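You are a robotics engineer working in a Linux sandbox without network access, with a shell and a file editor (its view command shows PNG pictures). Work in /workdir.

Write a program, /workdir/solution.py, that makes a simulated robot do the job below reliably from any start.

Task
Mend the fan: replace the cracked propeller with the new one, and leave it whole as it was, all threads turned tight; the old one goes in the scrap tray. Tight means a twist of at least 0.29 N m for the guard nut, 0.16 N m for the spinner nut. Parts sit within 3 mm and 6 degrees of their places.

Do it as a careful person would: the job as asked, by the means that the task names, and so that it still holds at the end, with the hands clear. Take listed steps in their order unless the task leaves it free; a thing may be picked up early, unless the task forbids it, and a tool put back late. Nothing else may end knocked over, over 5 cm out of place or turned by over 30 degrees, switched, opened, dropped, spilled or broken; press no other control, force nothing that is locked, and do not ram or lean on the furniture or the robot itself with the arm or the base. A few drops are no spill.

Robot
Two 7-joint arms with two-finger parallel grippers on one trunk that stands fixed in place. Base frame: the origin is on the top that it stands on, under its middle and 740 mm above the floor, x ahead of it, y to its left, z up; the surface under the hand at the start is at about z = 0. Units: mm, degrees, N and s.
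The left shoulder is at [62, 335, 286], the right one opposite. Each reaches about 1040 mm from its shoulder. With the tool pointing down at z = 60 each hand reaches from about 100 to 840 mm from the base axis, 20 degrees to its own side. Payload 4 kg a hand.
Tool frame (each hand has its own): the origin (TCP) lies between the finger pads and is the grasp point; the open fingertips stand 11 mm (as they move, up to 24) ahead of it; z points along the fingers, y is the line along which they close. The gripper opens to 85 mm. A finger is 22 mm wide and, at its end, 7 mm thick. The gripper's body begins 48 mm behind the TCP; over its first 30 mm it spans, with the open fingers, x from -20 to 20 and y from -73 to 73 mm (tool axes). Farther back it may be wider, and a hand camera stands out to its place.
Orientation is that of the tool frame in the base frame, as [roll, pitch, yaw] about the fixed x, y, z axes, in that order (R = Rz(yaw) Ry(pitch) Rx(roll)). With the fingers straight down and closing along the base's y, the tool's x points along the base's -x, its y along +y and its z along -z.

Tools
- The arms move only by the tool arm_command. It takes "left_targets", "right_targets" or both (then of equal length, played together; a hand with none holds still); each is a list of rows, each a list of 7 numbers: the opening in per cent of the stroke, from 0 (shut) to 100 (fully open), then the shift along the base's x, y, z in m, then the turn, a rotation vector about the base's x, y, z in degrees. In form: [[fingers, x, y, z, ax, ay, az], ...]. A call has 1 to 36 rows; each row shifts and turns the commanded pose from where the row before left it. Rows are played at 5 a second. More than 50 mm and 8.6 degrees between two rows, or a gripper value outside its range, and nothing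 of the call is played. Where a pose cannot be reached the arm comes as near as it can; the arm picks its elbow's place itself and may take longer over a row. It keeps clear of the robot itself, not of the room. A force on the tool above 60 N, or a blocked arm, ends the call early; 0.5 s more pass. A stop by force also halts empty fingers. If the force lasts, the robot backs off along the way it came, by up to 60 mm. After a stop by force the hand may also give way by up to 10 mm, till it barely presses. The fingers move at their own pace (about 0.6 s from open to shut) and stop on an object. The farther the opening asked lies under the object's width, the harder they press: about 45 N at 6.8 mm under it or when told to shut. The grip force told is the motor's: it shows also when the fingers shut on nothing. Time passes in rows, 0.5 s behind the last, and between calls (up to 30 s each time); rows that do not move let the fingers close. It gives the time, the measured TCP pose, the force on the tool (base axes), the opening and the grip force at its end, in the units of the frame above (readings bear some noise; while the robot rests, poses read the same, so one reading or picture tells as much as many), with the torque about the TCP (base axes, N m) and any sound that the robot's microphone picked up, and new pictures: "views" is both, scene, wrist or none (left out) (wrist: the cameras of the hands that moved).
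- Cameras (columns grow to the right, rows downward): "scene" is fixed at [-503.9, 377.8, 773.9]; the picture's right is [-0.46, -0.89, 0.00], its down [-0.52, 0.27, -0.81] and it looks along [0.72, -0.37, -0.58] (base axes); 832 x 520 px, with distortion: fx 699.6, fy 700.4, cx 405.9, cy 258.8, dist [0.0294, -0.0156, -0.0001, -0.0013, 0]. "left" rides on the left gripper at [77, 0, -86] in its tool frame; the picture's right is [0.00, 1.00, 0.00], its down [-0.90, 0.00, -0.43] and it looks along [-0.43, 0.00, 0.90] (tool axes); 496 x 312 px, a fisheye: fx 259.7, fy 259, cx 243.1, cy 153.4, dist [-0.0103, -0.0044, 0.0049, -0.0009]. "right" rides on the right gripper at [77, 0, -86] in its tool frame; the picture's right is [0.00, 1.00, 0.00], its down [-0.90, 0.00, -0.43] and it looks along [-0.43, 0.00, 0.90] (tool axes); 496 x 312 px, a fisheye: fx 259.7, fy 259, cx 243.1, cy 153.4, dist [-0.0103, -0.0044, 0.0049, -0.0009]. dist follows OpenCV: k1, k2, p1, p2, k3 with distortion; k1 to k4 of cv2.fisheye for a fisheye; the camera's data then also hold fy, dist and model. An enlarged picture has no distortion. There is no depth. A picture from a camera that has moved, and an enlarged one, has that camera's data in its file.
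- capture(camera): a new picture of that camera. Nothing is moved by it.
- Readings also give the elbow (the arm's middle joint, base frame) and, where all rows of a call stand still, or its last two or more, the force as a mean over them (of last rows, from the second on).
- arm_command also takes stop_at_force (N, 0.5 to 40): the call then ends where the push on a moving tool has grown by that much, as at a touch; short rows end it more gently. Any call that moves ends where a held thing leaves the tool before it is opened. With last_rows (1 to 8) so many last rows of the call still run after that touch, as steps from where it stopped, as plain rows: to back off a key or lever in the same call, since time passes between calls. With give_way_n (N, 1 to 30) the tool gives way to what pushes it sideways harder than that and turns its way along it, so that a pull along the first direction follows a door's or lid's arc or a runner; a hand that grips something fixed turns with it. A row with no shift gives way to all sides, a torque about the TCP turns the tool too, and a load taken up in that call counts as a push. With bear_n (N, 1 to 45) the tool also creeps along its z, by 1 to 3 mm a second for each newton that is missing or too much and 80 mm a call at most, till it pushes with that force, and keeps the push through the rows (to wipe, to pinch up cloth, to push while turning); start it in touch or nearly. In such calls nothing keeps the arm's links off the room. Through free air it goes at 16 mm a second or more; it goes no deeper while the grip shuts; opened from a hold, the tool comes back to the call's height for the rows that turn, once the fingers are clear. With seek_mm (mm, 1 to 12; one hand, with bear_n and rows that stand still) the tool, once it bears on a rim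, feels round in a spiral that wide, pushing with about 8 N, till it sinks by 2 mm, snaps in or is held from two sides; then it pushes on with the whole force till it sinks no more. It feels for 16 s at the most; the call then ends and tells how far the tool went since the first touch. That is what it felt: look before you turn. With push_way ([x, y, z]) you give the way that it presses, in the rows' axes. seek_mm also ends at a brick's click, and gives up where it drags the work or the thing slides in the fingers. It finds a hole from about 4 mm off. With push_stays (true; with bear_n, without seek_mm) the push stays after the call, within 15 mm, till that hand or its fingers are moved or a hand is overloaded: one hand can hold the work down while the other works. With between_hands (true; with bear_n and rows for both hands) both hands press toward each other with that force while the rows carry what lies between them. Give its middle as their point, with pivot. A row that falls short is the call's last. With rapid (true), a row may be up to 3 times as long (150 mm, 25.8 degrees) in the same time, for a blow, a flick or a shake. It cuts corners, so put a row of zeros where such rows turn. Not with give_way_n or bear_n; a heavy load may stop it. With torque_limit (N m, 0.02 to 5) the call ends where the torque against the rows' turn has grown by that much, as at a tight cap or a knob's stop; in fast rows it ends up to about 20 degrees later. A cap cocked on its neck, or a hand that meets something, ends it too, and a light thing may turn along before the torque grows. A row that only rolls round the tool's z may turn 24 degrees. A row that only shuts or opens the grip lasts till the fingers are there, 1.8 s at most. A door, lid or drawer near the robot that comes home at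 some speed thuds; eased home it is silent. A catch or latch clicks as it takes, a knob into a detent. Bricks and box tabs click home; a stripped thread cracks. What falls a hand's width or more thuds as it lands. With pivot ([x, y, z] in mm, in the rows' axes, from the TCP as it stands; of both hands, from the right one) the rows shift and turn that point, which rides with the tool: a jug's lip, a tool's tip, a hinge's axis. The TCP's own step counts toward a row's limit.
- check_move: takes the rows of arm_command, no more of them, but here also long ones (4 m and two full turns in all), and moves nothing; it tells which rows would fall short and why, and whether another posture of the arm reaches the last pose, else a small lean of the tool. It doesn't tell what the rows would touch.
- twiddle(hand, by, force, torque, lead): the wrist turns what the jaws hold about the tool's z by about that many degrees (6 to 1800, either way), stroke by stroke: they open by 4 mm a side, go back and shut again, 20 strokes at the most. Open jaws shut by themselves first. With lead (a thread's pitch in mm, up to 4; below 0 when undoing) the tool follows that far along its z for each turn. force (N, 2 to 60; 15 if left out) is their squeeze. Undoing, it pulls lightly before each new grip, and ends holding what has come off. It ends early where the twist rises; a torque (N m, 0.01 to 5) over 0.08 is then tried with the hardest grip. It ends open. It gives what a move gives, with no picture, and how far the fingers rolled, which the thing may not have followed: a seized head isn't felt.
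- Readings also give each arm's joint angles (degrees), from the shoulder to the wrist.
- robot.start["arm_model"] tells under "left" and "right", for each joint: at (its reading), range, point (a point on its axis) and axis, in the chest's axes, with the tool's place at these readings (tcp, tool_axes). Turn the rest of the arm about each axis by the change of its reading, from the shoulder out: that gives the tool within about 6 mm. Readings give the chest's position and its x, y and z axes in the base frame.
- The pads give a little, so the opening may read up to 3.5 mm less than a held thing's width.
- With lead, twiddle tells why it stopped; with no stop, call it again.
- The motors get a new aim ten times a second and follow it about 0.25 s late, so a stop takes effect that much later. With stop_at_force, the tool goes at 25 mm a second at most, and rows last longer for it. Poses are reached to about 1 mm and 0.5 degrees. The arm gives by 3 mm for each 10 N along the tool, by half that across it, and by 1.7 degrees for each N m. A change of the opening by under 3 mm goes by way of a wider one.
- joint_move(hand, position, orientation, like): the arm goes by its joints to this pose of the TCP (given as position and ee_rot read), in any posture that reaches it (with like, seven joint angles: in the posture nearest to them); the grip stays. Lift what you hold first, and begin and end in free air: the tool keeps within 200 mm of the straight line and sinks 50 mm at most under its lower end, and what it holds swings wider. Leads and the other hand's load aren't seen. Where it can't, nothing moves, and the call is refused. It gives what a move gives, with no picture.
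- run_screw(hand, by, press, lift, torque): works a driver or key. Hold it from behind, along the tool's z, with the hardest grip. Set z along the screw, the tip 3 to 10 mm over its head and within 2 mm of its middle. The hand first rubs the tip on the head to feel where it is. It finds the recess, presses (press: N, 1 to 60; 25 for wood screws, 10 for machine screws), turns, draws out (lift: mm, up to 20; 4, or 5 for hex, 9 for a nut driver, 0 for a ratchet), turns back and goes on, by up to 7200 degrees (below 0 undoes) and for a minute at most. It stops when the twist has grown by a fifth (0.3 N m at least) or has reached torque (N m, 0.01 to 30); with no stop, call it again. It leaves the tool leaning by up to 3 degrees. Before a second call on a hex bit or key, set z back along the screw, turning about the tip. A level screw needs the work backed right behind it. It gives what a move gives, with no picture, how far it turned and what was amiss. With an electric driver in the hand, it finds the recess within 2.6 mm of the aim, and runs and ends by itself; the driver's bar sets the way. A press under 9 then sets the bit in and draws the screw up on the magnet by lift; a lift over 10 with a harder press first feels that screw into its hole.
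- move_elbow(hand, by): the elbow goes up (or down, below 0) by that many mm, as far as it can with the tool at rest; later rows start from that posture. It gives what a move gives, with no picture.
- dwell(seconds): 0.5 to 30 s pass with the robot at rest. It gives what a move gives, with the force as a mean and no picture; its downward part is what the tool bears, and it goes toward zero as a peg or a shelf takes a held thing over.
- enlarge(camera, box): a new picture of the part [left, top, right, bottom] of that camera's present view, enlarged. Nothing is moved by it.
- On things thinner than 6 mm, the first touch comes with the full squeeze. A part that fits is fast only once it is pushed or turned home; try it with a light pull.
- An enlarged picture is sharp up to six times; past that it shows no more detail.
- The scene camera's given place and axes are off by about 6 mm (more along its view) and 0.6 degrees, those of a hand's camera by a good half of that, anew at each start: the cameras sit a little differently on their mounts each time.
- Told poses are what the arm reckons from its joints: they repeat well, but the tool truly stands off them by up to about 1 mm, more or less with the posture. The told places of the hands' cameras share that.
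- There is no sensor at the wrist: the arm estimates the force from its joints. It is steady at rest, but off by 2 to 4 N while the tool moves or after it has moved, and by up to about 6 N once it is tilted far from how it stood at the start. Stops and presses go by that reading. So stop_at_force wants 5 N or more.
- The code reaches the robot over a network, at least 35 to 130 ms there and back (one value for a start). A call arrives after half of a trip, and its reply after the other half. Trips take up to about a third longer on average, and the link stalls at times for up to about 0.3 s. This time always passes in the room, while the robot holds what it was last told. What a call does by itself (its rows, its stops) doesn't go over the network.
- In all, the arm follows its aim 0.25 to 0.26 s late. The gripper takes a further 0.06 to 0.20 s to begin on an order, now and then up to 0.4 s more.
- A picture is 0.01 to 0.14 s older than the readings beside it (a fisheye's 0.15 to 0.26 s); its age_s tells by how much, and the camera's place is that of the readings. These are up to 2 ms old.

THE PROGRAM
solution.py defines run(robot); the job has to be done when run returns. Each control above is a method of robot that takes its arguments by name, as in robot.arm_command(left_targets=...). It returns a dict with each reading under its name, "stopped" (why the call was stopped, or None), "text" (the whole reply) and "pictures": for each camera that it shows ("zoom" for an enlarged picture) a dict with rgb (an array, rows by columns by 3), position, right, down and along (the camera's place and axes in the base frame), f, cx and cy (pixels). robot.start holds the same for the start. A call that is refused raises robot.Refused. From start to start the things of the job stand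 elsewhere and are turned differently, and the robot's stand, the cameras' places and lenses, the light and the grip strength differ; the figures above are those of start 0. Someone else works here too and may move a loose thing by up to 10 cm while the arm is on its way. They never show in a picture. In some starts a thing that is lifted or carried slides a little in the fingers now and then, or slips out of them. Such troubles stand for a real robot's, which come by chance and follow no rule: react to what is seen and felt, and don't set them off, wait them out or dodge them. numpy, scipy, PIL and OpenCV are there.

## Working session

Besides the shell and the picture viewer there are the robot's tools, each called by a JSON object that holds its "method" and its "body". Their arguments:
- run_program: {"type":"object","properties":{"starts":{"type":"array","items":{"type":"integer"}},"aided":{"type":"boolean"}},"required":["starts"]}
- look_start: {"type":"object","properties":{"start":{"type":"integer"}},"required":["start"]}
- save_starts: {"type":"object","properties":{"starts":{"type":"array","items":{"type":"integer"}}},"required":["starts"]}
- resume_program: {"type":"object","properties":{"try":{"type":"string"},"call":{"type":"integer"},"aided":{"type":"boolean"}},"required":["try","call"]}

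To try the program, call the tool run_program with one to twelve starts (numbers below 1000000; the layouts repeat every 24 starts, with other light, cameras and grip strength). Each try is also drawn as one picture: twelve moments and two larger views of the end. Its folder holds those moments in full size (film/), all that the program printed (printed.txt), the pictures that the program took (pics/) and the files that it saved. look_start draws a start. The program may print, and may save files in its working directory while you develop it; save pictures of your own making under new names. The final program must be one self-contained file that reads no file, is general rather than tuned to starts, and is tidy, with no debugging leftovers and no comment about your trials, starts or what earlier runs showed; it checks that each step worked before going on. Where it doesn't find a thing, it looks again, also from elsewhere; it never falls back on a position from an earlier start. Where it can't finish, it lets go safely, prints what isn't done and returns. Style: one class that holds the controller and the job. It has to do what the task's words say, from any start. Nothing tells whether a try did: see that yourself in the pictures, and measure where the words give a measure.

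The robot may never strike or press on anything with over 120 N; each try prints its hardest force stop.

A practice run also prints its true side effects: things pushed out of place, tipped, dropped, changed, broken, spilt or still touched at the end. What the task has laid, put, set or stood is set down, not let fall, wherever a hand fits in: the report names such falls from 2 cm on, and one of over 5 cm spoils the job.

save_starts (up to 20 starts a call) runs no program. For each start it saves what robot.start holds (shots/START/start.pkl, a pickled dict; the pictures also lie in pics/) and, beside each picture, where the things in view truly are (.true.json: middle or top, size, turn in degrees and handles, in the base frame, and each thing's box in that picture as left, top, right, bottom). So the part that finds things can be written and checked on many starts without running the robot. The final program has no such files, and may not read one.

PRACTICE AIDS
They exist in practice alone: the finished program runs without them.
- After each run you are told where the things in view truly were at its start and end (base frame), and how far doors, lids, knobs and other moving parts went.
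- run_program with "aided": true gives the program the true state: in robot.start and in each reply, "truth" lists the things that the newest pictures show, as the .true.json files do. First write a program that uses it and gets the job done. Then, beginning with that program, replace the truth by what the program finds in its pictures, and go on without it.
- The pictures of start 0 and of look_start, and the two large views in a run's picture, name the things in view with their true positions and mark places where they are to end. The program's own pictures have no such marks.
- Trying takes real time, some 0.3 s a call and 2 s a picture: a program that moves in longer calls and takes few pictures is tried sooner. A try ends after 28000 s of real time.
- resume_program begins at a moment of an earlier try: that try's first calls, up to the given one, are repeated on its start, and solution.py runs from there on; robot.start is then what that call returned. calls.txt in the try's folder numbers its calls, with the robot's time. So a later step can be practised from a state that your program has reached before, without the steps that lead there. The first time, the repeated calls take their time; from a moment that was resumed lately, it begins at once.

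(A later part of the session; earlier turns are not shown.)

```bash
cd /workdir && sed -n 520,1025p p2_job.py
```

```text
    def release(self, hand):
        """Notes where the load is left."""
        load = self.load[hand]
        self.where[load.name] = self.foot(hand)[:2]
        self.turn[load.name] = yaw_of(self.pose(hand)[1]) + load.turn
        self.load[hand] = None

    def let_go(self, hand):
        """Opens the fingers and draws them back."""
        gap = self.load[hand].gap
        self.release(hand)
        self.grip(hand, gap)
        position, rotation = self.aim[hand]
        self.move(hand, position - rotation.apply((0, 0, 45)), step=15)

    def reach_for(self, hand, name, foot, rotation, tilt=0):
        """Comes down on an upright part from just above it and takes hold."""
        size = part(name)
        position = foot + (size.bite + abs(tilt) / 8) * UP - rotation.apply(BITE)
        self.settle(hand, position + (size.top - size.bite + 14) * UP, rotation)
        if self.lower(hand, position[2]) > 2.5:
            raise RuntimeError(f'the fingers met something above the {name}')
        self.settle(hand, position, rotation)
        self.close_on(hand, name, foot, size.width, tilt)

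    def lift(self, hand, by):
        self.move(hand, self.aim[hand][0] + by * UP, step=5)

    def choose(self, name, places, hands=HANDS, tilts=(0, -8, -15, -22)):
        """The hand and the tilt of the tool that serve best for an upright part at all the places."""
        options = []
        for hand in hands:
            for tilt in tilts:
                merits = [self.stance(hand, foot + part(name).bite * UP, tilt=tilt)[0] for foot in places]
                far = max(norm(foot[:2] - BASE[hand]) for foot in places)
                felt = (hand, name) in self.seats
                if min(merits) > CRAMPED:
                    options.append((min(merits) - 2 * abs(tilt) - far / 10 + 40 * felt, hand, tilt))
        if not options:
            raise RuntimeError(f'no hand can reach the {name}')
        return max(options)[1:]

    def pick_up(self, name, goal, hands=HANDS, tilts=(0, -8, -15, -22)):
        """Picks an upright part off the table for a goal; returns the hand that has it."""
        size, xy = part(name), self.where[name]
        self.astray.add(name)
        hand, tilt = self.choose(name, [at(xy, 0), goal], hands, tilts)
        rotation = self.stance(hand, at(xy, size.bite), tilt=tilt)[1]
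        self.gap[hand] = size.gap
        self.fly(hand, at(xy, size.bite + 45) - rotation.apply(BITE), rotation)
        seen = self.find_closely(hand, name, xy)
        if seen is not None and norm(seen - xy) > 4:
            self.move(hand, self.aim[hand][0] + at(seen - xy, 0))
            xy = self.where[name] = seen
            seen = self.find_closely(hand, name, xy)
        if seen is None or norm(seen - xy) > 4:
            raise RuntimeError(f'the {name} does not stand where it did')
        foot = at(seen, 0) + rotation.apply(self.bias.get((hand, name), np.zeros(3)))
        self.reach_for(hand, name, foot, rotation, tilt)
        self.astray.remove(name)
        self.lift(hand, 12)
        return hand

    def put_down(self, hand, spot=None, level=0):
        """Sets the load down at a place, or else on a free patch of the table."""
        load = self.load[hand]
        if spot is None:
            spot = self.free_spot(hand, load.name, self.foot(hand)[:2], load.tilt, load.sag > 0)[1]
        rotation = None if spot is None else self.stance(hand, at(spot, level), load.foot, load.tilt)[1]
        if rotation is None:
            raise RuntimeError(f'there is no place for the {load.name}')
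        rotation = rotation * Rot.from_euler('x', load.roll, degrees=True)
        position = at(spot, level) - rotation.apply(load.foot)
        self.fly(hand, position + ((45 if level else 22) + load.sag) * UP, rotation)
        self.move(hand, self.aim[hand][0] + at(position - self.pose(hand)[0], 0))
        if self.lower(hand, position[2] - 8 - load.sag, 12 if load.sag else 6) > 20 + 2 * load.sag:
            self.bare &= ~self.near(spot, part(load.name).radius + 30)
            raise RuntimeError(f'something is in the way of the {load.name}')
        self.let_go(hand)
        foot = self.where[load.name]
        seen = None if load.sag else self.find_closely(hand, load.name, foot, level)
        if seen is None:
            self.astray.add(load.name)
        elif norm(seen - foot) < 3:
            self.bias[hand, load.name] = rotation.inv().apply(at(foot - seen, 0))

    def fit(self, hand, foot, rotation):
        """Lowers the load into its seat, feeling for the way in if it lands on a rim."""
        load = self.load[hand]
        size, snaps = part(load.name), load.name in PINS
        force, beyond = (18, 12) if snaps else (6, 3)
        position = foot - rotation.apply(load.foot)
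        above = position + (size.entry + 8) * UP

        def pushed_home():
            short = self.lower(hand, position[2] - beyond, force) - beyond
            return 'snap' in self.heard if snaps else short < size.play

        self.fly(hand, above, rotation)
        for _ in range(3):
            self.settle(hand, above, rotation)
            self.heard = ''
            if pushed_home():
                return
            self.follow(hand, [self.aim[hand]] * 2, bear_n=force + 4, seek_mm=6)
            if pushed_home():
                return
        self.settle(hand, above, rotation)
        raise RuntimeError(f'the {load.name} does not go into its place')

    # Taking the fan apart

    def pin_place(self, name):
        reckoned = self.axis[self.main] + PIN_CIRCLE * unit(self.lugs[self.main] + 90 * PINS.index(name))
        return self.seats.get((self.main, name), reckoned)

    def pin_stance(self, name):
        """Place of a pin in the fan, and the tool's rotation and tilt there: the fingers shut along the rim."""
        hand, xy = self.main, self.pin_place(name)
        bearing = self.lugs[hand] + 90 * PINS.index(name)
        options = [(*self.stance(hand, at(xy, 117), BITE, tilt, (bearing, bearing + 180)), tilt)
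                   for tilt in (0, -12, 12)]
        merit, rotation, tilt = max(options, key=lambda option: min(option[0], -8) - abs(option[2]) / 4)
        if rotation is None:
            raise RuntimeError(f'the {hand} hand cannot reach the hole of {name}')
        return xy, rotation, tilt

    def take_hold(self, name, hand, tilt=0):
        """Grips a part that sits in the fan."""
        size = part(name)
        if name in PINS:
            xy, rotation, tilt = self.pin_stance(name)
        else:
            xy = self.axis[hand]
            rotation = self.stance(hand, at(xy, size.seat + size.bite), tilt=tilt)[1]
        self.gap[hand] = size.gap
        self.fly(hand, at(xy, max(size.seat + size.top, 130) + 25) - rotation.apply(BITE), rotation)
        if name in PINS:
            seen = self.find_closely(hand, name, xy, size.seat, 8)
            xy = xy if seen is None else seen
        try:
            self.reach_for(hand, name, at(xy, size.seat), rotation, tilt)
        except RuntimeError:
            if name in self.built and self.setbacks[self.doing] % 2:
                self.lose(name, xy)
            raise
        self.seats.setdefault((hand, name), self.foot(hand)[:2])

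    def twiddle(self, hand, name, **arguments):
        """Turns the nut between the fingers; returns why that stopped, if it did."""
        self.load[hand] = None
        reply = self.call('twiddle', hand=hand, force=30, **arguments)
        self.aim[hand], self.gap[hand] = self.pose(hand), min(self.width(hand), 85)
        if name in self.built and self.width(hand) < part(name).width - 4:
            self.lose(name, self.fan)
            raise RuntimeError(f'the {name} is no longer between the fingers')
        return reply['stopped'] or ''

    def unscrew(self, hand, name):
        """Turns the nut till it comes off. The turning also tells where the axis truly is."""
        load, (position, rotation), felt = self.load[hand], self.pose(hand), []
        for turns in range(2, 20, 2):
            stop = self.twiddle(hand, name, by=-720, lead=-THREADS[name][0])
            felt.append(self.pose(hand)[0][:2])
            self.axis[hand] = self.seats[hand, name] = np.mean(felt, axis=0)
            if 'come off' in stop:
                self.gap[hand], self.load[hand] = 0, load
                load.foot[0] = 0
                return
            self.swing(hand, at(self.axis[hand], position[2] + min(turns, 5) - 1), rotation)
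        raise RuntimeError(f'the {name} does not come off')

    def take_off(self, name):
        """Takes the topmost part off the fan and sets it down; the cracked propeller goes in the tray."""
        hand, tilt, size = self.main, 0, part(name)
        if name == 'dome':
            hand = max(HANDS, key=lambda hand: self.free_spot(hand, name, self.fan)[0])
            self.turn[name] = self.lugs[hand]
        elif name == 'old propeller':
            self.where['tray'] = self.search('tray', self.where['tray'])
            hand, tilt = self.choose(name, [at(self.fan, size.seat), at(self.where['tray'], TRAY_FLOOR)])
        self.take_hold(name, hand, tilt)
        if name in THREADS:
            self.tight.discard(name)
            self.unscrew(hand, name)
        self.built = [other for other in self.built if other != name]
        self.astray.discard(name)
        self.lift(hand, size.entry + 8)
        if name == 'old propeller':
            self.put_down(hand, self.where['tray'], TRAY_FLOOR)
        else:
            self.put_down(hand)

    def scrap(self):
        """Makes sure that the cracked propeller lies in the tray."""
        name = 'old propeller'
        self.where['tray'] = self.search('tray', self.where['tray'])
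        self.where[name] = self.search(name, self.where[name])
        self.scrapped = norm(self.where[name] - self.where['tray']) < 30
        if not self.scrapped:
            self.put_down(self.pick_up(name, at(self.where['tray'], TRAY_FLOOR)), self.where['tray'], TRAY_FLOOR)

    # Building it up

    def tighten(self, name):
        """Turns a nut on till its twist reaches the torque."""
        hand, (lead, torque) = self.main, THREADS[name]
        if not self.load[hand]:
            self.take_hold(name, hand)
        rotation = self.aim[hand][1]
        for _ in range(12):
            if 'torque asked' in self.twiddle(hand, name, by=360, lead=lead, torque=torque):
                self.move(hand, at(self.axis[hand], 185), step=15)
                self.tight.add(name)
                return
            self.swing(hand, at(self.axis[hand], self.pose(hand)[0][2]), rotation)
        raise RuntimeError(f'the {name} does not come tight')

    def dome_stance(self, hand, foot):
        """The tool's rotation that brings the lugs of the held dome over the holes, each over its own if it can."""
        load, held, rotation = self.load[hand], self.foot(hand), self.pose(hand)[1]
        lugs = find_lugs(self.look(hand), held[:2], held[2] + 4)
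        if lugs is None:
            raise RuntimeError('the lugs of the dome do not show')
        load.turn += wrap(lugs - yaw_of(rotation) - load.turn, 90)
        options = [(*self.stance(hand, foot, load.foot, load.tilt, [self.lugs[hand] - load.turn + quarter]), quarter)
                   for quarter in (0, 90, 180, 270)]
        return max(options, key=lambda option: option[0] + 25 * (option[2] == 0))[1]

    def put_on(self, name):
        """Takes a part from the table to its place in the fan."""
        size = part(name)
        if name in PINS:
            xy, rotation, tilt = self.pin_stance(name)
            hand = self.pick_up(name, at(xy, size.seat), [self.main], [tilt])
        else:
            hand = self.pick_up(name, at(self.fan, size.seat))
            load, xy = self.load[hand], self.seats.get((hand, name), self.axis[hand])
            rotation = (self.dome_stance(hand, at(xy, size.seat)) if name == 'dome' else
                        self.stance(hand, at(xy, size.seat), load.foot, load.tilt)[1])
        self.fit(hand, at(xy, size.seat), rotation)
        self.built.append(name)
        if name in THREADS and hand == self.main:
            del self.where[name]
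            self.tighten(name)
        else:
            self.let_go(hand)
            del self.where[name]

    def inspect(self):
        """Looks the finished fan and the tray over."""
        hand = self.main
        self.gap[hand] = 85
        self.fly(hand, at(self.fan, 330), down(heading(self.fan - BASE[hand])))
        if find_knob(self.look(hand), self.axis[hand], 4) is None:
            raise RuntimeError('the dome does not show in its place')
        self.scrapped, self.inspected = False, True

    # Parts that have slipped or been moved

    def marks(self, pic, name, near, reach, z):
        """Points on the level z at which a picture may show the middle of a part, however it lies."""
        if name in COLOURS:
            found = [xy for _, xy, _ in find_propellers(pic, near, reach, COLOURS[name], z - 13)]
        elif name == 'washer':
            found = find_bores(pic, near, reach, z, 'pale')
        else:
            found = find_lumps(pic, near, reach, z, part(name).width, 'red' if name == 'spinner nut' else 'orange')
        return [at(xy, z) for xy in found]

    def in_tray(self, point):
        offset = point[:2] - self.where['tray']
        return all(abs(offset @ unit(self.turn['tray'] + side)) < TRAY_SIDE / 2 + 5 for side in (0, 90))

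    def may_be(self, name, point):
        """Whether a thing seen at a point can be the part, rather than its like or something else."""
        others = [xy for other, xy in self.where.items()
                  if other not in (name, 'tray', *self.astray) and kind(other) == kind(name) and point[2] < 40]
        if name in PINS and point[2] > 105:
            others += [self.pin_place(pin) for pin in PINS if pin in self.built]
        lid = 128 if 'dome' in self.built else 118
        covered = self.built and norm(point[:2] - self.fan) < 90 and 50 < point[2] < lid
        blades = name in PINS and any(norm(point[:2] - self.where[other]) < 78 for other in COLOURS if other in self.where)
        if name == 'spinner nut' and self.in_tray(point):
            return False
        highest = 11 if blades else 220 if self.room_at(point[None])[0] > 0 else part(name).bite + 8
        return -12 < point[2] < highest and not covered and nearest(others, point[:2], part(name).radius) is None

    def locate(self, name):
        """Looks for a part from two sides at a time: the hand that saw it and its middle, or None."""
        size = part(name)
        for hand, xy, poses in self.lookouts(self.where[name]):
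            pics, rays = [], [[], []]
            for pose, seen in zip(poses, rays):
                if self.look_out(hand, pose):
                    pics.append(self.look(hand, at(xy, 40), 110 + size.radius))
                    seen += [(pics[-1]['position'], mark) for level in (0, 100)
                             for mark in self.marks(pics[-1], name, xy, 170, level + size.bite)]
                if not seen:
                    break
            crossings = [crossing(pair) for pair in product(*rays)]
            for point, miss in sorted(crossings, key=lambda crossed: crossed[1]):
                if miss < 1 + size.radius / 25 and self.may_be(name, point):
                    closer = [(pic['position'], mark) for pic in pics
                              for mark in self.marks(pic, name, point[:2], 5 + size.radius / 8, point[2])[:1]]
                    if len(closer) == 2 and self.may_be(name, crossing(closer)[0]):
                        return hand, crossing(closer)[0]
        return None

    def look_down(self, hand, point):
        """A close picture of a point, from straight above if the hand can get there."""
        merit, rotation = self.stance(hand, at(point, 300), CAMERA, 12)
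        if merit > -8:
            self.look_out(hand, (at(point, 420) - rotation.apply(CAMERA), rotation))
        return self.look(hand, point, 45)

    def grasp_for(self, name, point, yaws, tumble):
        """The best way to get at a part: merit, hand, rotation and tilt, and the tilt for setting it down."""
        tilts, last = ((-40,), 50) if tumble else ((0, -20, -35, 45), 0)
        options = [(*self.stance(hand, point, BITE, tilt, yaws), hand, tilt)
                   for hand in HANDS if self.free_spot(hand, name, point[:2], last, True)[1] is not None
                   for tilt in tilts]
        merit, rotation, hand, tilt = max(
            options, key=lambda option: option[0] - abs(option[3]) / 2 - norm(point[:2] - BASE[option[2]]) / 40,
            default=(-np.inf, None, None, None))
        return merit, hand, rotation, tilt, last

    def fetch(self, name, point, ways):
        """Takes a part as it lies and sets it down in the open.

        The ways to do so come in order of liking, each as the tool's yaws and whether to give the part a
        quarter turn, which brings up its side towards the hand's camera.
        """
        size = part(name)
        point = at(point, max(point[2], 10))
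        grasps = [self.grasp_for(name, point, *way) for way in ways]
        merit, hand, rotation, tilt, last = max(grasps, key=lambda grasp: min(grasp[0], -8))
        if merit < CRAMPED:
            raise RuntimeError(f'no hand can reach the {name}')
        way, doubt = rotation.apply(UP), 12 + size.radius / 3
        back = 35 + doubt + 2 * abs(tilt)
        start = point - (BITE[2] + back) * way
        above = at(start, max(start[2], 200 if tilt else 0)), down(yaw_of(rotation), max(tilt, 0))
        self.gap[hand] = 1.25 * size.gap
        self.rise(hand)
        self.fly(hand, *above)
        try:
            self.settle(hand, start, rotation)
            short = self.advance(hand, way, back + doubt)
            if short > 2 * doubt + 15:
                raise RuntimeError(f'the hand met something on its way to the {name}')
            if short > 1:
                self.move(hand, self.aim[hand][0] - 1.5 * way)
            bite = self.pose(hand)[0] + BITE[2] * way
            self.close_on(hand, name, bite - min(size.bite, bite[2]) * UP * (not last), 0, last)
        finally:
            self.move(hand, start, step=10)
            self.move(hand, *above)
        self.put_down(hand)

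    def take_by_shank(self, name, hand, tip, head, side):
        """Picks up a lying pin with its head towards the hand's camera (side 1) or away from it (-1)."""
        offset, rotation = LYING_PIN * (side, 1, 1), down(head + 90 - 90 * side)
        self.gap[hand] = PARTS['pin'].gap
        self.fly(hand, at(tip, 70) - rotation.apply(offset), rotation)
        found = find_lying_pins(self.look(hand, at(tip + 14 * unit(head), 6), 50), tip, 15, 5)
        if not found:
            raise RuntimeError(f'the {name} does not lie where it did')
        tip, rotation = at(found[0][0], 0), down(found[0][1] + 90 - 90 * side)
        position = tip - rotation.apply(offset)
        self.settle(hand, position + 22 * UP, rotation)
        short = self.lower(hand, position[2])
        raised = (short + 1) * UP * (short > 2)
        self.settle(hand, position + raised, rotation)
        self.close_on(hand, name, tip + raised, SHANK_WIDTH)
        self.lift(hand, 15)

    def stand_up(self, name, giver, side):
        """Passes a pin that is held by its shank to the other hand, which takes its head and stands it up."""
        taker = OTHER[giver]
        along, across = (np.array([0, sign * SIDE[giver], -1]) / np.sqrt(2) for sign in (1, -1))
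        offered, taking = frame(-side * along, across), frame((1, 0, 0), along)
        position = MEETING - offered.apply(LYING_PIN * (side, 1, 1) - PIN_RADIUS * UP)
        self.fly(giver, position, offered)
        self.settle(giver, position, offered)
        tip = MEETING + at(self.axis[taker] - self.axis[giver], 0)
        position = tip - PARTS['pin'].bite * along - taking.apply(BITE)
        self.gap[taker] = 34
        self.swing(taker, position - 70 * along, taking)
        try:
            self.settle(taker, position - 20 * along, taking)
            self.move(taker, self.aim[taker][0] + 20 * along, step=10)
            self.close_on(taker, name, tip, PARTS['pin'].width)
        except RuntimeError:
            self.move(taker, position - 70 * along)
            raise
        self.let_go(giver)
        if self.width(taker) > PARTS['pin'].width + 1.4:  # it lay on its tip, and its head has jammed at that slant
            self.load[taker].roll = 17 * SIDE[giver]
            self.load[taker].foot[1] = 6 * SIDE[giver]
        self.astray.discard(name)
        self.put_down(taker)
        self.bias.pop((taker, name), None)

    def recover(self, name):
        """Finds a stray part and takes it one step nearer to standing upright in the open.

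        Where the exact way has already failed, the part is moved roughly to some other place.
        """
        size, sighting = part(name), self.locate(name)
        if sighting is None:
            if name in ('washer', 'spinner nut'):
                self.buried.add(name)
            raise RuntimeError(f'the {name} is not in sight')
        hand, point = sighting
        pic, level, doubt = self.look_down(hand, point), point[2] - size.bite, 4.5 + size.radius / 4
        upright = self.sightings(pic, name, point[:2], doubt + 3, level)
        cap = find_cap(pic, point[:2], point[2]) if name == 'spinner nut' else None
        if name == 'spinner nut' and (cap is not None or find_bores(pic, point[:2], 10, point[2] + 8, 'red')):
            upright = []
        xy = upright[0] if upright else point[:2]
        point, fresh = at(xy, point[2]), norm(xy - self.last_found.get(name, (0, 0))) > 5
        self.where[name] = self.last_found[name] = xy
        self.buried.discard(name)
        seat = self.pin_place(name) if name in PINS else self.fan
        if fresh and norm(xy - seat) < 4 + size.radius / 10 and abs(level - size.seat - 2) < doubt:
            return self.take_off(name)
        if fresh and upright and abs(level) < doubt:
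            return self.astray.remove(name)
        if norm(xy - self.where['tray']) < 250:
            self.where['tray'] = self.search('tray', self.where['tray'])
        self.bare &= ~self.near(xy, 25)
        aside = (0, 25, -25, 90)[self.setbacks[self.doing] % 4] + np.array([0, 180])
        ways = [(None, True), (None, False)] if name != 'washer' and point[2] < 20 and not upright else [(None, False)]
        lying = find_lying_pins(pic, xy, 30, point[2] - 3) if name in PINS else []
        if lying:
            tip, head = lying[0]
            merit, giver, side = max(
                (self.stance(hand, at(tip, 0), LYING_PIN, yaws=[head + 90 - 90 * side])[0], hand, side)
                for hand in HANDS for side in (1, -1))
            if fresh and merit > -10 and point[2] < 16:
                self.take_by_shank(name, giver, tip, head, side)
                return self.stand_up(name, giver, side)
            point, ways = at(tip + 20 * unit(head), point[2]), [(head + aside, False), (head + aside + 90, False)]
        elif cap is not None:
            ways = [([cap], True), ([cap + 180], True)] * bool(point[2] < 25) + [(cap + aside, False), (None, False)]
        elif size.radius > 50:
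            ways = [(heading(xy - self.fan) + aside, False), (None, False)]
        return self.fetch(name, point, ways)

    # The job

    def next_step(self):
        """Title and method of what has to be done next, or None."""
        if self.fan is None:
            return 'find the fan', self.survey
        for hand in HANDS:
            if hand not in self.axis:
                return f'gauge the {hand} hand', partial(self.gauge, hand)
            if self.load[hand]:
                return f'set the {self.load[hand].name} down', partial(self.put_down, hand)
        if not {'tray', 'new propeller'} <= {*self.where, *self.built}:
            return 'find the tray and the new propeller', self.find_loose_things
        for name in sorted(self.astray - self.buried if self.built else self.astray):
            return f'recover the {name}', partial(self.recover, name)
        if self.astray or self.built != WHOLE_FAN[:len(self.built)]:
            return f'take the {self.built[-1]} off', partial(self.take_off, self.built[-1])
        if not self.scrapped:
            return 'scrap the old propeller', self.scrap
        for name in THREADS:
            if name not in self.tight and name in ('guard nut', *self.built):
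                return f'tighten the {name}', partial(self.tighten, name)
        if self.built != WHOLE_FAN:
            name = WHOLE_FAN[len(self.built)]
            return f'put the {name} on', partial(self.put_on, name)
        return None if self.inspected else ('look the fan over', self.inspect)

    def attempt(self, title, step):
        self.doing = title
        try:
            step()
        except (RuntimeError, self.robot.Refused) as setback:
            print(f'{title}: {setback}')
            self.setbacks[title] += 1

    def run(self):
        for _ in range(MOST_STEPS):
            step = self.next_step()
            if step is None or self.setbacks[step[0]] >= TRIES:
                break
            self.attempt(*step)
        step = self.next_step()
        for hand in HANDS:
            if self.load[hand]:
                self.attempt('let go', partial(self.put_down, hand))
            self.attempt('clear the hands', partial(self.rest, hand))
        if step is None:
            print('The fan is mended.')
        else:
            missing = ', '.join(name for name in WHOLE_FAN if name not in self.built) or 'nothing'
            print(f'Not done: {step[0]} and what follows. Not on the fan: {missing}.')


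def run(robot):
    FanMender(robot).run()
```

```bash
cd /workdir && cat p1_vision.py && cat p3_dev.py
```

```text
"""Mends the cabin fan: swaps its cracked propeller for the new one and rebuilds it."""
from collections import Counter, namedtuple
from contextlib import suppress
from functools import partial
from itertools import combinations, product
from types import SimpleNamespace

import cv2
import numpy as np
from scipy.ndimage import gaussian_filter1d, maximum_filter
from scipy.optimize import least_squares
from scipy.spatial.transform import Rotation as Rot

# Lengths are in mm and angles in degrees. A profile lists (radius, height) of a round part.
KNOB_RADIUS, KNOB_TOP = 21.0, 167.5
PIN_RADIUS, PIN_TOP = 7.9, 123.0
PIN_CIRCLE = 101.8
NUT_RADIUS = 14.8
BORE_RADIUS = 3.5
TRAY_SIDE = 192.0
FINGER_ROW = 186


def wrap(angle, period=360):
    return (angle + period / 2) % period - period / 2


def heading(v):
    return float(np.degrees(np.arctan2(v[1], v[0])))


def unit(angle):
    return np.array([np.cos(np.radians(angle)), np.sin(np.radians(angle))])


def norm(v):
    return float(np.linalg.norm(v))


def at(xy, z):
    return np.array([xy[0], xy[1], z], float)


def down(yaw, tilt=0.0):
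    """Fingers down with the camera side towards yaw; tilt swings the fingers to that side."""
    return Rot.from_euler('ZXY', [yaw, 180, tilt], degrees=True)


def frame(x, z):
    return Rot.from_matrix(np.column_stack([x, np.cross(z, x), z]))


def project(pic, points):
    """Pixels of base-frame points in a picture; points out of its field land far outside."""
    q = np.asarray(points, float) - pic['position']
    x, y, z = q @ pic['right'], q @ pic['down'], q @ pic['along']
    r = np.hypot(x, y) + 1e-9
    angle = np.arctan2(r, z)
    k = pic.get('dist')
    if pic.get('model') == 'fisheye':
        gain = angle * (1 + sum(c * angle ** (2 * i + 2) for i, c in enumerate(k))) / r
    else:
        gain = 1 / np.maximum(z, 1e-6)
        if k is not None and len(k):
            gain = gain * (1 + k[0] * (r * gain) ** 2 + k[1] * (r * gain) ** 4)
    uv = np.stack([pic['f'] * gain * x + pic['cx'], pic.get('fy', pic['f']) * gain * y + pic['cy']], -1)
    return np.where((angle < (1.1 if pic.get('model') == 'fisheye' else 0.8))[..., None], uv, -1e4)


def white_balance(rgb):
    """Gains that turn a picture's pale parts grey."""
    pixels = rgb.reshape(-1, 3).astype(np.float32)
    top = pixels.max(1)
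    pale = pixels[(top > 90) & (top < 250) & (np.ptp(pixels, axis=1) < 0.25 * top)]
    grey = np.median(pale / pale.mean(1, keepdims=True), axis=0) if len(pale) > 500 else np.ones(3)
    return (1 / grey).astype(np.float32)


def sample(pic, xy, z):
    """Colours that a picture shows at a grid of points on the level z, and which of them it shows."""
    uv = project(pic, np.dstack([xy, np.full(xy.shape[:2], z)])).astype(np.float32)
    rows, columns = pic['rgb'].shape[:2]
    seen = (uv[..., 0] > 1) & (uv[..., 0] < columns - 2) & (uv[..., 1] > 1) & (uv[..., 1] < rows - 2)
    rgb = cv2.remap(pic['rgb'].astype(np.float32), uv[..., 0], uv[..., 1], cv2.INTER_LINEAR)
    return rgb * pic['gains'] * seen[..., None], seen


def grid(centre, half, step):
    offsets = np.arange(-half, half + step / 2, step)
    return np.stack(np.meshgrid(centre[0] + offsets, centre[1] + offsets), -1)


def plan_view(pic, centre, half, z, step):
    """The picture laid on the level z: the cells' colours, and their x and y."""
    xy = grid(centre, half, step)
    return sample(pic, xy, z)[0], xy


def coloured(rgb, colour):
    """Mask of a colour: orange (knob, pins), lemon (new propeller), ochre (old one), warm, red or pale."""
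    r, g, b = rgb[..., 0], rgb[..., 1], rgb[..., 2]
    if colour == 'red':
        return (r - np.maximum(g, b) > 0.3 * r + 6) & (g - b < 0.3 * (r - b))
    if colour == 'pale':
        return (np.ptp(rgb, axis=-1) < 0.16 * rgb.max(-1)) & (g > 70)
    hue = 60 * (g - b) / np.maximum(r - b, 1)
    low, high, purity = {'orange': (28, 50.5, 0.4), 'lemon': (46, 68, 0.5), 'ochre': (34, 60, 0.33),
                         'warm': (28, 68, 0.3)}[colour]
    glare = (r > 232) & (hue < 68)  # it makes all of them yellower
    return (hue > low) & ((hue < high) | glare) & (r - b > purity * r + 6)


def warmth(rgb):
    return rgb[..., 0] - rgb[..., 2]


def blobs(mask, xy, least):
    """The patches of a mask that cover at least so many mm2, as arrays of their cells' x and y."""
    step = xy[0, 1, 0] - xy[0, 0, 0]
    count, labels, stats, _ = cv2.connectedComponentsWithStats(mask.astype(np.uint8))
    return [xy[labels == i] for i in range(1, count) if stats[i, cv2.CC_STAT_AREA] * step ** 2 >= least]


def opened(mask, cells):
    kernel = cv2.getStructuringElement(cv2.MORPH_ELLIPSE, (cells, cells))
    return cv2.morphologyEx(mask.astype(np.uint8), cv2.MORPH_OPEN, kernel) > 0


def ring_mean(image, step, inner, outer, weight=None):
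    """For each cell, the image's mean over a ring round it, if wanted weighted by the bearing."""
    x, y = np.moveaxis(grid((0, 0), step * np.ceil(outer / step), step), -1, 0)
    ring = (np.hypot(x, y) >= inner) & (np.hypot(x, y) <= outer)
    kernel = ring / ring.sum() * (weight(np.arctan2(y, x)) if weight else 1)
    return cv2.filter2D(image.astype(np.float32), -1, kernel.astype(np.float32), borderType=cv2.BORDER_CONSTANT)


def peaks(score, xy, least, apart):
    """Places where a score is the highest for so many cells round, the best first."""
    top = (score >= least) & (score == maximum_filter(score, 2 * apart + 1))
    return xy[top][np.argsort(-score[top])][:12]


def fit_circle(points):
    """Middle, radius and median miss of the circle through 2-D points, ignoring stray ones."""
    mean, keep = points.mean(0), np.ones(len(points), bool)
    p = points - mean
    for _ in range(5):
        a, b, c = np.linalg.lstsq(np.column_stack([2 * p[keep], np.ones(keep.sum())]),
                                  (p[keep] ** 2).sum(1), rcond=None)[0]
        radius = np.sqrt(max(c + a * a + b * b, 0))
        miss = abs(np.linalg.norm(p - (a, b), axis=1) - radius)
        keep = miss <= 2.5 * np.median(miss)
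    return mean + (a, b), radius, np.median(miss)


def trace_rim(pic, middle, radius, z, bearings, shade):
    """Middle of the circle of about that radius along which shade falls off outwards, or None."""
    for play in (0.4, 0.2):
        radii = radius * np.linspace(1 - play, 1 + play, int(200 * play))
        xy = middle + unit(bearings).T[:, None] * radii[:, None]
        rgb, seen = sample(pic, xy, z)
        edge = gaussian_filter1d(shade(rgb), 3, axis=1, order=1, mode='nearest').argmin(1)
        middle, size, miss = fit_circle(xy[np.arange(len(xy)), edge])
    scale = max(radius, 7)
    return middle if seen.all() and abs(size - radius) < 0.17 * scale and miss < 0.035 * scale else None


def nearest(places, near, reach):
    places = [place for place in places if place is not None and norm(place - near) <= reach]
    return min(places, key=lambda place: norm(place - near), default=None)


def find_round(pic, near, reach, radius, z, colour):
    """Axes of the upright round parts of a colour that have their top edge on the level z.

    Only the half of the outline away from the camera is traced: the rest is the part's side.
    """
    step = radius / 8
    rgb, xy = plan_view(pic, near, reach + 2 * radius, z, step)
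    strength = warmth(rgb) * coloured(rgb, colour)
    score = ring_mean(strength, step, 0, radius) - ring_mean(strength, step, 1.4 * radius, 1.9 * radius)
    score /= ring_mean(rgb[..., 0], step, 0, radius) + 40
    found = []
    for guess in peaks(score, xy, 0.35, 12):
        away = heading(guess - pic['position'][:2])
        found.append(trace_rim(pic, guess, radius, z, away + np.arange(-100, 101, 4), warmth))
    return [axis for axis in found if axis is not None and norm(axis - near) <= reach]


def find_knob(pic, near, reach):
    return nearest(find_round(pic, near, reach, KNOB_RADIUS, KNOB_TOP, 'orange'), near, reach)


def find_pins(pic, axis):
    """The pin heads that stand round the fan's axis, whole quarter turns apart."""
    heads = [head for head in find_round(pic, axis, PIN_CIRCLE + 13, PIN_RADIUS, PIN_TOP, 'orange')
             if norm(head - axis) > PIN_CIRCLE - 13]
    return max(([head for head in heads if abs(wrap(heading(head - axis) - heading(first - axis), 90)) < 8]
                for first in heads), key=len, default=[])


def find_bores(pic, near, reach, z, colour):
    """Middles of the dark bores in plain tops of a colour on the level z, the clearest first."""
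    step = 0.5
    rgb, xy = plan_view(pic, near, reach + 10, z, step)
    light = np.log(rgb.mean(2) + 10)
    top = ring_mean(light, step, 5, 9)
    unrest = np.sqrt(np.maximum(ring_mean(light ** 2, step, 5, 9) - top ** 2, 0))
    score = top - ring_mean(light, step, 0, BORE_RADIUS) - 2 * unrest
    score *= ring_mean(coloured(rgb, colour), step, 5, 9) > 0.85

    def darkness(rgb):
        light = np.log(rgb.mean(2) + 10)
        return np.minimum(light[:, -1:] - light, 0.25)

    found = [trace_rim(pic, guess, BORE_RADIUS, z, np.arange(0, 360, 6), darkness)
             for guess in peaks(score, xy, 0.06, 20)]
    return [bore for bore in found if bore is not None and norm(bore - near) <= reach]


def find_lying_pins(pic, near, reach, z):
    """Pins that lie on their sides with their axes on the level z: (tip, direction of the head)."""
    step = max(0.2, reach / 250)
    rgb, xy = plan_view(pic, near, reach + 30, z, step)
    found = []
    for patch in blobs(opened(coloured(rgb, 'orange'), 3), xy, 190):
        offsets = patch - patch.mean(0)
        far = np.linalg.norm(offsets, axis=1)
        way = unit(heading(offsets[far > far.max() - 2.5].mean(0)))
        along, across = offsets @ way, offsets @ (-way[1], way[0])
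        shank = abs(along - along.max() + 5) < 2.5
        if 24 < np.ptp(along) < 36 and 13 < np.ptp(across) < 24 and shank.any() and np.ptp(across[shank]) < 9.5:
            tip = patch.mean(0) + way * along.max()
            if norm(tip - near) <= reach:
                found.append((tip, heading(-way)))
    return found


def find_cap(pic, near, z):
    """Direction of the narrow end of the spinner nut, seen from above, if it lies on its side; else None."""
    rgb, xy = plan_view(pic, near, 26, z, 0.4)
    for patch in blobs(opened(coloured(rgb, 'red'), 5), xy, 300):
        _, sides, turn = cv2.minAreaRect(patch.astype(np.float32))
        if min(sides) < 0.82 * max(sides) < 30:
            turn += 90 * (sides[0] > sides[1])
            along = patch @ unit(turn)
            return turn + 180 * ((along > along.max() - 4).sum() > (along < along.min() + 4).sum())
    return None


def find_lumps(pic, near, reach, z, size, colour):
    """Middles, on the level z, of the patches of a colour that are about so wide, whatever their shape."""
    step = size / 16
    rgb, xy = plan_view(pic, near, reach + 1.5 * size, z, step)
    mask = opened(~opened(~coloured(rgb, colour), 3), 9)
    middles = [patch.mean(0) for patch in blobs(mask, xy, 0.4 * size ** 2) if len(patch) * step ** 2 < 1.9 * size ** 2]
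    return [middle for middle in middles if norm(middle - near) <= reach]


def crossing(rays):
    """The point that lies nearest to lines of sight, each given by two points, and its distance from them."""
    across = [np.eye(3) - np.outer(end - start, end - start) / norm(end - start) ** 2 for start, end in rays]
    point = np.linalg.solve(sum(across), sum(a @ start for a, (start, _) in zip(across, rays)))
    return point, max(norm(a @ (point - start)) for a, (start, _) in zip(across, rays))


def find_lugs(pic, axis, z):
    """Bearing, to a quarter turn, of the dome's four lugs on the level z, or None."""
    bearings = np.arange(0, 360, 0.5)
    xy = axis + unit(bearings).T[:, None] * np.linspace(PIN_CIRCLE - 1, PIN_CIRCLE + 5, 7)[:, None]
    rgb, seen = sample(pic, xy, z)
    light, seen = np.log(rgb.mean(2) + 10).mean(1), seen.all(1)
    contrast = (np.roll(light, 18) + np.roll(light, -18)) / 2 - light
    contrast *= seen & np.roll(seen, 18) & np.roll(seen, -18)
    score = gaussian_filter1d(contrast, 5, mode='wrap').reshape(4, -1).sum(0)
    return bearings[score.argmax()] if score.max() > 1 else None


def quarter_turn(angles):
    """Mean of angles that repeat every 90 degrees."""
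    return heading(sum(unit(4 * a) for a in angles)) / 4


def find_fan(pic):
    """Sightings of a guard's knob with pins round it: (number of pins, axis)."""
    return [(len(find_pins(pic, axis)), axis)
            for axis in find_round(pic, (200, 0), 700, KNOB_RADIUS, KNOB_TOP, 'orange')]


def corrected(pic, fault):
    """The picture with its camera shifted and turned by fault, given in the camera's own axes."""
    axes = np.column_stack([pic['right'], pic['down'], pic['along']])
    turned = axes @ Rot.from_rotvec(fault[3:], degrees=True).as_matrix()
    return {**pic, 'position': pic['position'] + axes @ fault[:3],
            'right': turned[:, 0], 'down': turned[:, 1], 'along': turned[:, 2]}


def calibrate(pics, near):
    """Fits a hand camera's fault and the fan's axis and pin angle to several views of the fan."""
    marks = []
    for pic in pics:
        knob = find_knob(pic, near, 30)
        if knob is not None:
            marks.append((pic, at(knob, KNOB_TOP), None))
            marks += [(pic, at(head, PIN_TOP), heading(head - knob)) for head in find_pins(pic, knob)]
    angles = [angle for _, _, angle in marks if angle is not None]
    if len(angles) < 6 or len(marks) < len(angles) + 3:
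        return None

    def misses(x):
        out = [x[:3] / 12, x[3:6] / 1.2]
        for pic, point, angle in marks:
            true = corrected(pic, x[:6])
            ray = sum(true[a] * ((point - pic['position']) @ pic[a]) for a in ('right', 'down', 'along'))
            hit = (true['position'] + ray * (point[2] - true['position'][2]) / ray[2])[:2]
            if angle is None:
                out.append(2 * (hit - x[6:8]))
            else:
                out.append(hit - x[6:8] - PIN_CIRCLE * unit(angle - wrap(angle - x[8], 90)))
        return np.concatenate(out)

    fit = least_squares(misses, [0] * 6 + [*near, quarter_turn(angles)], loss='soft_l1', f_scale=0.5)
    if np.median(abs(fit.fun)) > 0.8:
        return None
    return fit.x[:6], fit.x[6:8], fit.x[8]


def find_tray(pic, near, reach):
    """Sightings of the red scrap tray: (how whole it shows, middle, direction of a side)."""
    rgb, xy = plan_view(pic, near, reach + 150, 25, 3.0)
    sightings = []
    for patch in blobs(opened(coloured(rgb, 'red'), 3), xy, 9000):
        middle, sides, turn = cv2.minAreaRect(patch.astype(np.float32))
        if max(sides) < 1.3 * TRAY_SIDE:
            sightings.append((1 - max(abs(side / TRAY_SIDE - 1) for side in sides), np.array(middle), turn))
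    return sightings


def find_propellers(pic, near, reach, colour, foot=0.0):
    """Sightings of a propeller: (how well three even blades show, hub, direction of a blade)."""
    step = 2.0
    rgb, xy = plan_view(pic, near, reach + 100, foot + 13, step)
    mask = opened(coloured(rgb, colour), 3)
    cos = ring_mean(mask, step, 28, 70, lambda bearing: np.cos(3 * bearing))
    sin = ring_mean(mask, step, 28, 70, lambda bearing: np.sin(3 * bearing))
    score = np.hypot(cos, sin) / 0.3 * ring_mean(mask, step, 0, 14) - ring_mean(mask, step, 86, 100)
    i = np.unravel_index(score.argmax(), score.shape)
    return [(float(score[i]), xy[i], heading((cos[i], sin[i])) / 3)] if score[i] > 0.4 else []


def bare_table(pic, xy):
    """The cells that a hand camera's picture shows as one stretch of bare table under it.

    The table's edge may fade against a wall, so long straight edges are drawn on past their ends.
    """
    light = cv2.GaussianBlur(np.log(pic['rgb'].mean(2, dtype=np.float32) + 8), (0, 0), 1.3)
    slope = np.hypot(cv2.Sobel(light, cv2.CV_32F, 1, 0), cv2.Sobel(light, cv2.CV_32F, 0, 1)) / 8
    plain = (slope < 0.018) & coloured(pic['rgb'] * pic['gains'], 'pale')
    plain[FINGER_ROW:] = False
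    bare = opened(sample({**pic, 'rgb': np.dstack([plain] * 3), 'gains': 1}, xy, 0)[0][..., 0] > 0.9, 9)
    bare = bare.astype(np.uint8)
    outline = cv2.dilate(bare, np.ones((5, 5), np.uint8)) - bare
    lines = cv2.HoughLinesP(outline, 1, np.pi / 360, 44, minLineLength=48, maxLineGap=2)
    for first, last in np.reshape([] if lines is None else lines, (-1, 2, 2)):
        more = np.round((last - first) * 50 / norm(last - first)).astype(int)
        cv2.line(bare, (first - more).tolist(), (last + more).tolist(), 0, 2)
    labels = cv2.connectedComponents(bare)[1]
    under = labels[(bare > 0) & (np.linalg.norm(xy - pic['position'][:2], axis=2) < 220)]
    return labels == np.bincount(under).argmax() if len(under) else np.zeros(bare.shape, bool)


# ---- development only ----
import pickle, traceback, sys, os, random
np.set_printoptions(precision=2, suppress=True, linewidth=200)
TRUE = {'pin': 'rim pin', 'dome': 'domed', 'washer': 'thrust', 'spinner nut': 'spinner', 'old propeller': 'cracked', 'new propeller': 'new pro'}
def things(r):
    T = r.get('truth'); T = T['things'] if isinstance(T, dict) else T
    return [t for t in T or [] if 'centre' in t]
def tline(T):
    return ' | '.join(f"{t['name'][:7]} {[int(v) for v in t['centre']]} {t['yaw']:.0f} t{t['tilt']}" for t in T)
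class Dev(FanMender):
    def __init__(s, robot):
        s.f = open('log.txt', 'w'); s.n = 0; s.np = 0; s.t = 0; s.drops = 0; s.done = 0; s.title = ''; s.dropped = set()
        s.rng = random.Random(str(robot.start['left_position']) + str(SEED))
        s.start_no = int(abs(robot.start['left_position'][0] * 10))
        if RESUME: s.robot = robot; s.readings = dict(robot.start)
        else: super().__init__(robot)
    def log(s, *a):
        print(*a, file=s.f, flush=True)
    def call(s, control, **k):
        s.n += 1
        full = [f.name for f in traceback.extract_stack()]
        st = [n for n in full if n not in ('call', 'follow', 'run', 'attempt', '<module>')][-4:]
        h = k.get('hand') or k.get('camera') or ('left' if 'left_targets' in k else 'right')
        drop = False
        if control == 'arm_command' and s.load[h] and full[-3] == 'fly' and 'recover' not in full and s.title not in s.dropped and len(k[h + '_targets']) > 2:
            s.dropped.add(s.title)
            if s.rng.random() < (DROP['p'] * (kind(s.load[h].name) == kind(DROP['cycle'][s.start_no % len(DROP['cycle'])])) if 'cycle' in DROP else DROP.get(kind(s.load[h].name), 0)) and s.drops < DROP.get('most', 9):
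                rows = k[h + '_targets']; i = s.rng.randrange(len(rows) - 1)
                rows = (rows + [[0] * 7] * 9)[:i + 9]
                rows = [[min(100, (s.width(h) + 14) / .85) if i <= j < i + 4 else 0, *(row[1:] if j < i + 6 else [0] * 6)] for j, row in enumerate(rows)][:36]
                k[h + '_targets'] = rows; drop = True; s.drops += 1
                s.log('##### dev drop of', s.load[h].name, 'row', i)
        try:
            r = super().call(control, **k)
        except Exception as e:
            s.log(s.n, control, 'REFUSED', e, st); raise
        if drop:
            r = super().call('arm_command', **{h + '_targets': [[0] * 7] * 4}); r['stopped'] = 'dev drop'; s.n += 1
        s.t = r.get('time_s', s.t)
        extra = [l for l in r['text'].split('\n') if not l.startswith(('stop', 'left_', 'right_', 'chest', 'time_s', 'left joints', 'right joints'))]
        opt = {a: b for a, b in k.items() if not a.endswith('targets') and a not in ('hand', 'camera', 'position', 'orientation', 'like')}
        if control in ('capture', 'enlarge'):
            s.np += 1
            s.log(s.n, control, h, '>'.join(st), 'pic', s.np)
            T = [t for t in things(r) if t['name'][:4] not in ('lowe', 'leaf', 'guar')]
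            if T: s.log('      * ' + tline(T))
        else:
            L = s.readings
            s.log(s.n, f"t={s.t}", control[:7], h[0], '>'.join(st), opt or '', 'p', L[h + '_position'], 'r', L[h + '_ee_rot'], 'F', L[h + '_wrist_force'], 'w', L[h + '_gripper_width'], 'q', [round(q) for q in L[h + '_joint angles']], ('STOP ' + str(r['stopped'])[:150]) if r.get('stopped') else '', extra or '')
            if s.load[h] and s.load[h].name != 'guard nut':
                name = s.load[h].name; p, R = s.pose(h)
                T = [t for t in things(r) if t['name'].startswith(TRUE.get(name) or TRUE[kind(name)])]
                if T:
                    t = min(T, key=lambda t: norm(t['centre'] - p))
                    s.log('      + held', R.inv().apply(t['centre'] - p).round(1), 'tilt', t['tilt'], 'at', t['centre'])
        return r
    def look(s, camera, point=None, half=None):
        pic = super().look(camera, point, half)
        meta = {k: v for k, v in pic.items() if k != 'rgb'}
        meta.update(point=point, half=half, pose=s.pose(camera) if camera != 'scene' else None)
        pickle.dump(meta, open(f'look{s.np:03d}.pkl', 'wb'))
        cv2.imwrite(f'look{s.np:03d}.png', pic['rgb'][..., ::-1])
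        return pic
    def next_step(s):
        if s.done >= COUNT: return None
        step = super().next_step()
        cycle = DROP.get('cycle')
        if cycle and step:
            name = cycle[s.start_no % len(cycle)]
            after = {'dome': 'spinner nut', 'spinner nut': 'washer', 'washer': 'old propeller', 'pin': 'dome'}.get(name)
            if s.drops >= DROP.get('most', 9) and not s.astray and not any(s.load.values()): return None
            if name == 'pin' and s.built[-1] in ('dome', *PINS[:3]) and not s.astray and not any(s.load.values()) and step[0].startswith('take'):
                if s.built[-1] == 'dome': s.up = True
                if getattr(s, 'up', False):
                    pin = PINS[len(s.built) - 4]; s.dropped = set(); return f'put the {pin} on', partial(s.put_on, pin)
            elif name == 'pin' and s.built[-1] == 'pin 4': s.up = False
            elif step[0] == f'take the {after} off' and not s.astray:
                s.dropped = set(); return f'put the {name} on', partial(s.put_on, name)
            elif name == 'propeller' and step[0] == 'put the washer on':
                s.dropped = set(); return 'take the new propeller off', partial(s.take_off, 'new propeller')
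        return step
    def attempt(s, title, step):
        s.log('=====', title, 'wall', round(os.times().elapsed) % 100000, 't', s.t, 'call', s.n)
        s.title = title; s.done += 1
        st = {k: v for k, v in s.__dict__.items() if k not in ('robot', 'f', 'views', 'done', 'rng')}
        st['views'] = []
        pickle.dump(st, open(f'state{s.n:04d}.pkl', 'wb'))
        def logged():
            try: step()
            except (RuntimeError, s.robot.Refused) as e:
                s.log('!!!!!', e); raise
        return super().attempt(title, logged)
    def gauge(s, hand):
        super().gauge(hand); s.log('   fit', s.fault[hand], s.axis[hand], s.lugs[hand])
    def put_down(s, hand, *a, **k):
        n = s.load[hand].name
        super().put_down(hand, *a, **k); s.log('   put', n, s.where[n], 'bias', s.bias.get((hand, n)), 'astray', s.astray)
    def close_on(s, hand, name, foot, width, tilt=0):
        super().close_on(hand, name, foot, width, tilt); s.log('   load', name, s.load[hand].foot, 'foot', foot)
    def locate(s, name):
        r = super().locate(name); s.log('   located', name, r); return r
    def choose(s, name, places, *a):
        hand, tilt = super().choose(name, places, *a)
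        s.log('   chose', hand, tilt, [round(s.stance(hand, foot + part(name).bite * UP, tilt=tilt)[0]) for foot in places]); return hand, tilt
def run(robot):
    d = Dev(robot)
    if RESUME:
        st = pickle.load(open(RESUME, 'rb')); now = d.readings
        d.__dict__.update(st); d.readings = now
    try:
        d.run()
    except Exception:
        d.log(traceback.format_exc()); print(traceback.format_exc()[-600:])
    print('calls', d.n, 'pics', d.np, 't', d.t, 'dev drops', d.drops)
```

```bash
cd /workdir && cat sm.sh lg.sh ctx.sh pv.py ed.py && ls runs | tail -12 && cat t13.py | head -40
```

```text
#!/bin/bash
# sm.sh run [from] : step summary
python3 - "$@" <<'P'
import sys,glob,re
L=open(sorted(glob.glob(f'runs/{sys.argv[1]}*'))[0]+'/log.txt').read().split('\n')
frm=int(sys.argv[2]) if len(sys.argv)>2 else 28; to=int(sys.argv[3]) if len(sys.argv)>3 else 9999
n=0;truth='';name=''
K={'nut':'spinner','pin':'rim pin','dome':'domed','washer':'thrust','old':'cracked','new':'new pro'}
for l in L:
    m=re.match(r'(\d+) ',l)
    if m: n=int(m.group(1))
    if l.startswith('      *'): truth=l[8:]
    if not frm<=n<=to: continue
    if l.startswith('====='): name=next((v for k,v in K.items() if k in l),''); print(re.sub(r' wall \d+ t [\d.]+','',l[3:]))
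    elif l.startswith('   located'): print(l.replace('array',''),'| true',[t[8:] for t in truth.split(' | ') if t.startswith(name) and ', 111]' not in t])
    elif l.startswith(('!!!','###','   put','Trace','  File')) or 'Error' in l: print(l[:150])
    elif 'close_on>grip' in l and ' w ' in l:
        if 'fetch' in l or 'shank' in l or 'stand_up' in l: print('   ',n,re.sub(r' F \[.*?\]','',l.split(' ',3)[3]).replace('close_on>','')[:170])
    elif 'would meet' in l or 'out of reach' in l or 'REFUSED' in l or 'left the tool' in l: print('   ',n,re.sub(r' F \[.*?\]','',l.split(' ',3)[3]).replace('hand out of reach, approached as far as the arm can','')[:290])
P
#!/bin/bash
# lg.sh run 'from' 'to' : compact log
sed -n "/$2/,/${3:-NOTHINGHERE}/p" $(ls -d runs/$1* | head -1)/log.txt | sed -E 's/(logged|_run_code)>//g; s/arm_com //; s/STOP stopped in row ([0-9]+) \([a-z]+ hand\): the force on the tool changed by as much as was asked[^[]*/TOUCH\1 /; s/stop_at_force/saf/; s/, /,/g; s/[a-z_]+>[a-z_]+>([a-z_]+>[a-z_]+)/\1/' | if [ -z "$T" ]; then grep -v '^      \*'; else cat; fi | cut -c1-${W:-200}
#!/bin/bash
# ctx.sh run regex before after
grep -v '^      \*' $(ls -d runs/$1* | head -1)/log.txt | grep -m${5:-1} -B$3 -A$4 -E "$2" | sed -E 's/(logged|_run_code)>//g; s/arm_com //; s/STOP stopped in row ([0-9]+) \([a-z]+ hand\): the force on the tool changed by as much as was asked[^[]*/TOUCH\1 /; s/stop_at_force/saf/; s/, /,/g; s/[a-z_]+>[a-z_]+>([a-z_]+>[a-z_]+)/\1/; s/ q \[[^]]*\]//' | cut -c1-${W:-230}
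import pickle,cv2,numpy as np,sys
exec(open('p1_vision.py').read())
np.set_printoptions(precision=2,suppress=True,linewidth=200)
S=(27,28,30,33,34,37,40,43,45,46)
def load(s):
    d=pickle.load(open(f'runs/015_start{s}/data.pkl','rb'))
    for c,p in d['start'].items(): d['start_'+c]=p
    G={c:white_balance(p['rgb']) for c,p in d['start'].items()}
    for k in d:
        if k not in('start','truth'): d[k]['gains']=G[[c for c in G if c in k][0]]
    return d
import glob
def look(run,n):
    d=sorted(glob.glob(f'runs/{run}*'))[0] if '/' not in run else run
    p=pickle.load(open(f'{d}/look{n:03d}.pkl','rb'));p['rgb']=cv2.imread(f'{d}/look{n:03d}.png')[...,::-1].copy();return p
def ed(f,*pairs):
    s=open(f).read()
    for a,b in zip(pairs[::2],pairs[1::2]):
        assert s.count(a)==1,(s.count(a),a)
        s=s.replace(a,b)
    open(f,'w').write(s)
def between(f,a,b,new):
    s=open(f).read();i=s.index(a);j=s.index(b,i+1)
    open(f,'w').write(s[:i]+new+s[j:])
026_start61
026_start67
026_start70
026_start71
027_start1
027_start10
027_start13
027_start16
027_start21
027_start4
027_start6
027_start7
from pv import *
def find_in_tray(pic,near,reach,z):
    step=2.0
    rgb,xy=plan_view(pic,near,reach+25,z,step)
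    red=coloured(rgb,'red'); light=np.log(rgb[...,0]+10)
    score=(ring_mean(light,step,0,12)-ring_mean(light,step,16,20))*(ring_mean(red,step,0,18)>.93)
    P=peaks(score,xy,.1,8)
    found=[trace_rim(pic,g,NUT_RADIUS,z,np.arange(0,360,6),lambda rgb:rgb[...,0]) for g in P]
    return [(g.round().tolist(),round(float(score[np.all(xy==g,-1)][0]),2),f is not None) for g,f in zip(P,found)][:4]
for run,ns,near in (('026_start70',[*range(21,26),*range(60,68)],(322,-234)),('026_start28',(66,67,68,95,96),(287,-172))):
  for n in ns:
    print(run,n,find_in_tray(look(run,n),np.array(near,float),150,15))
```

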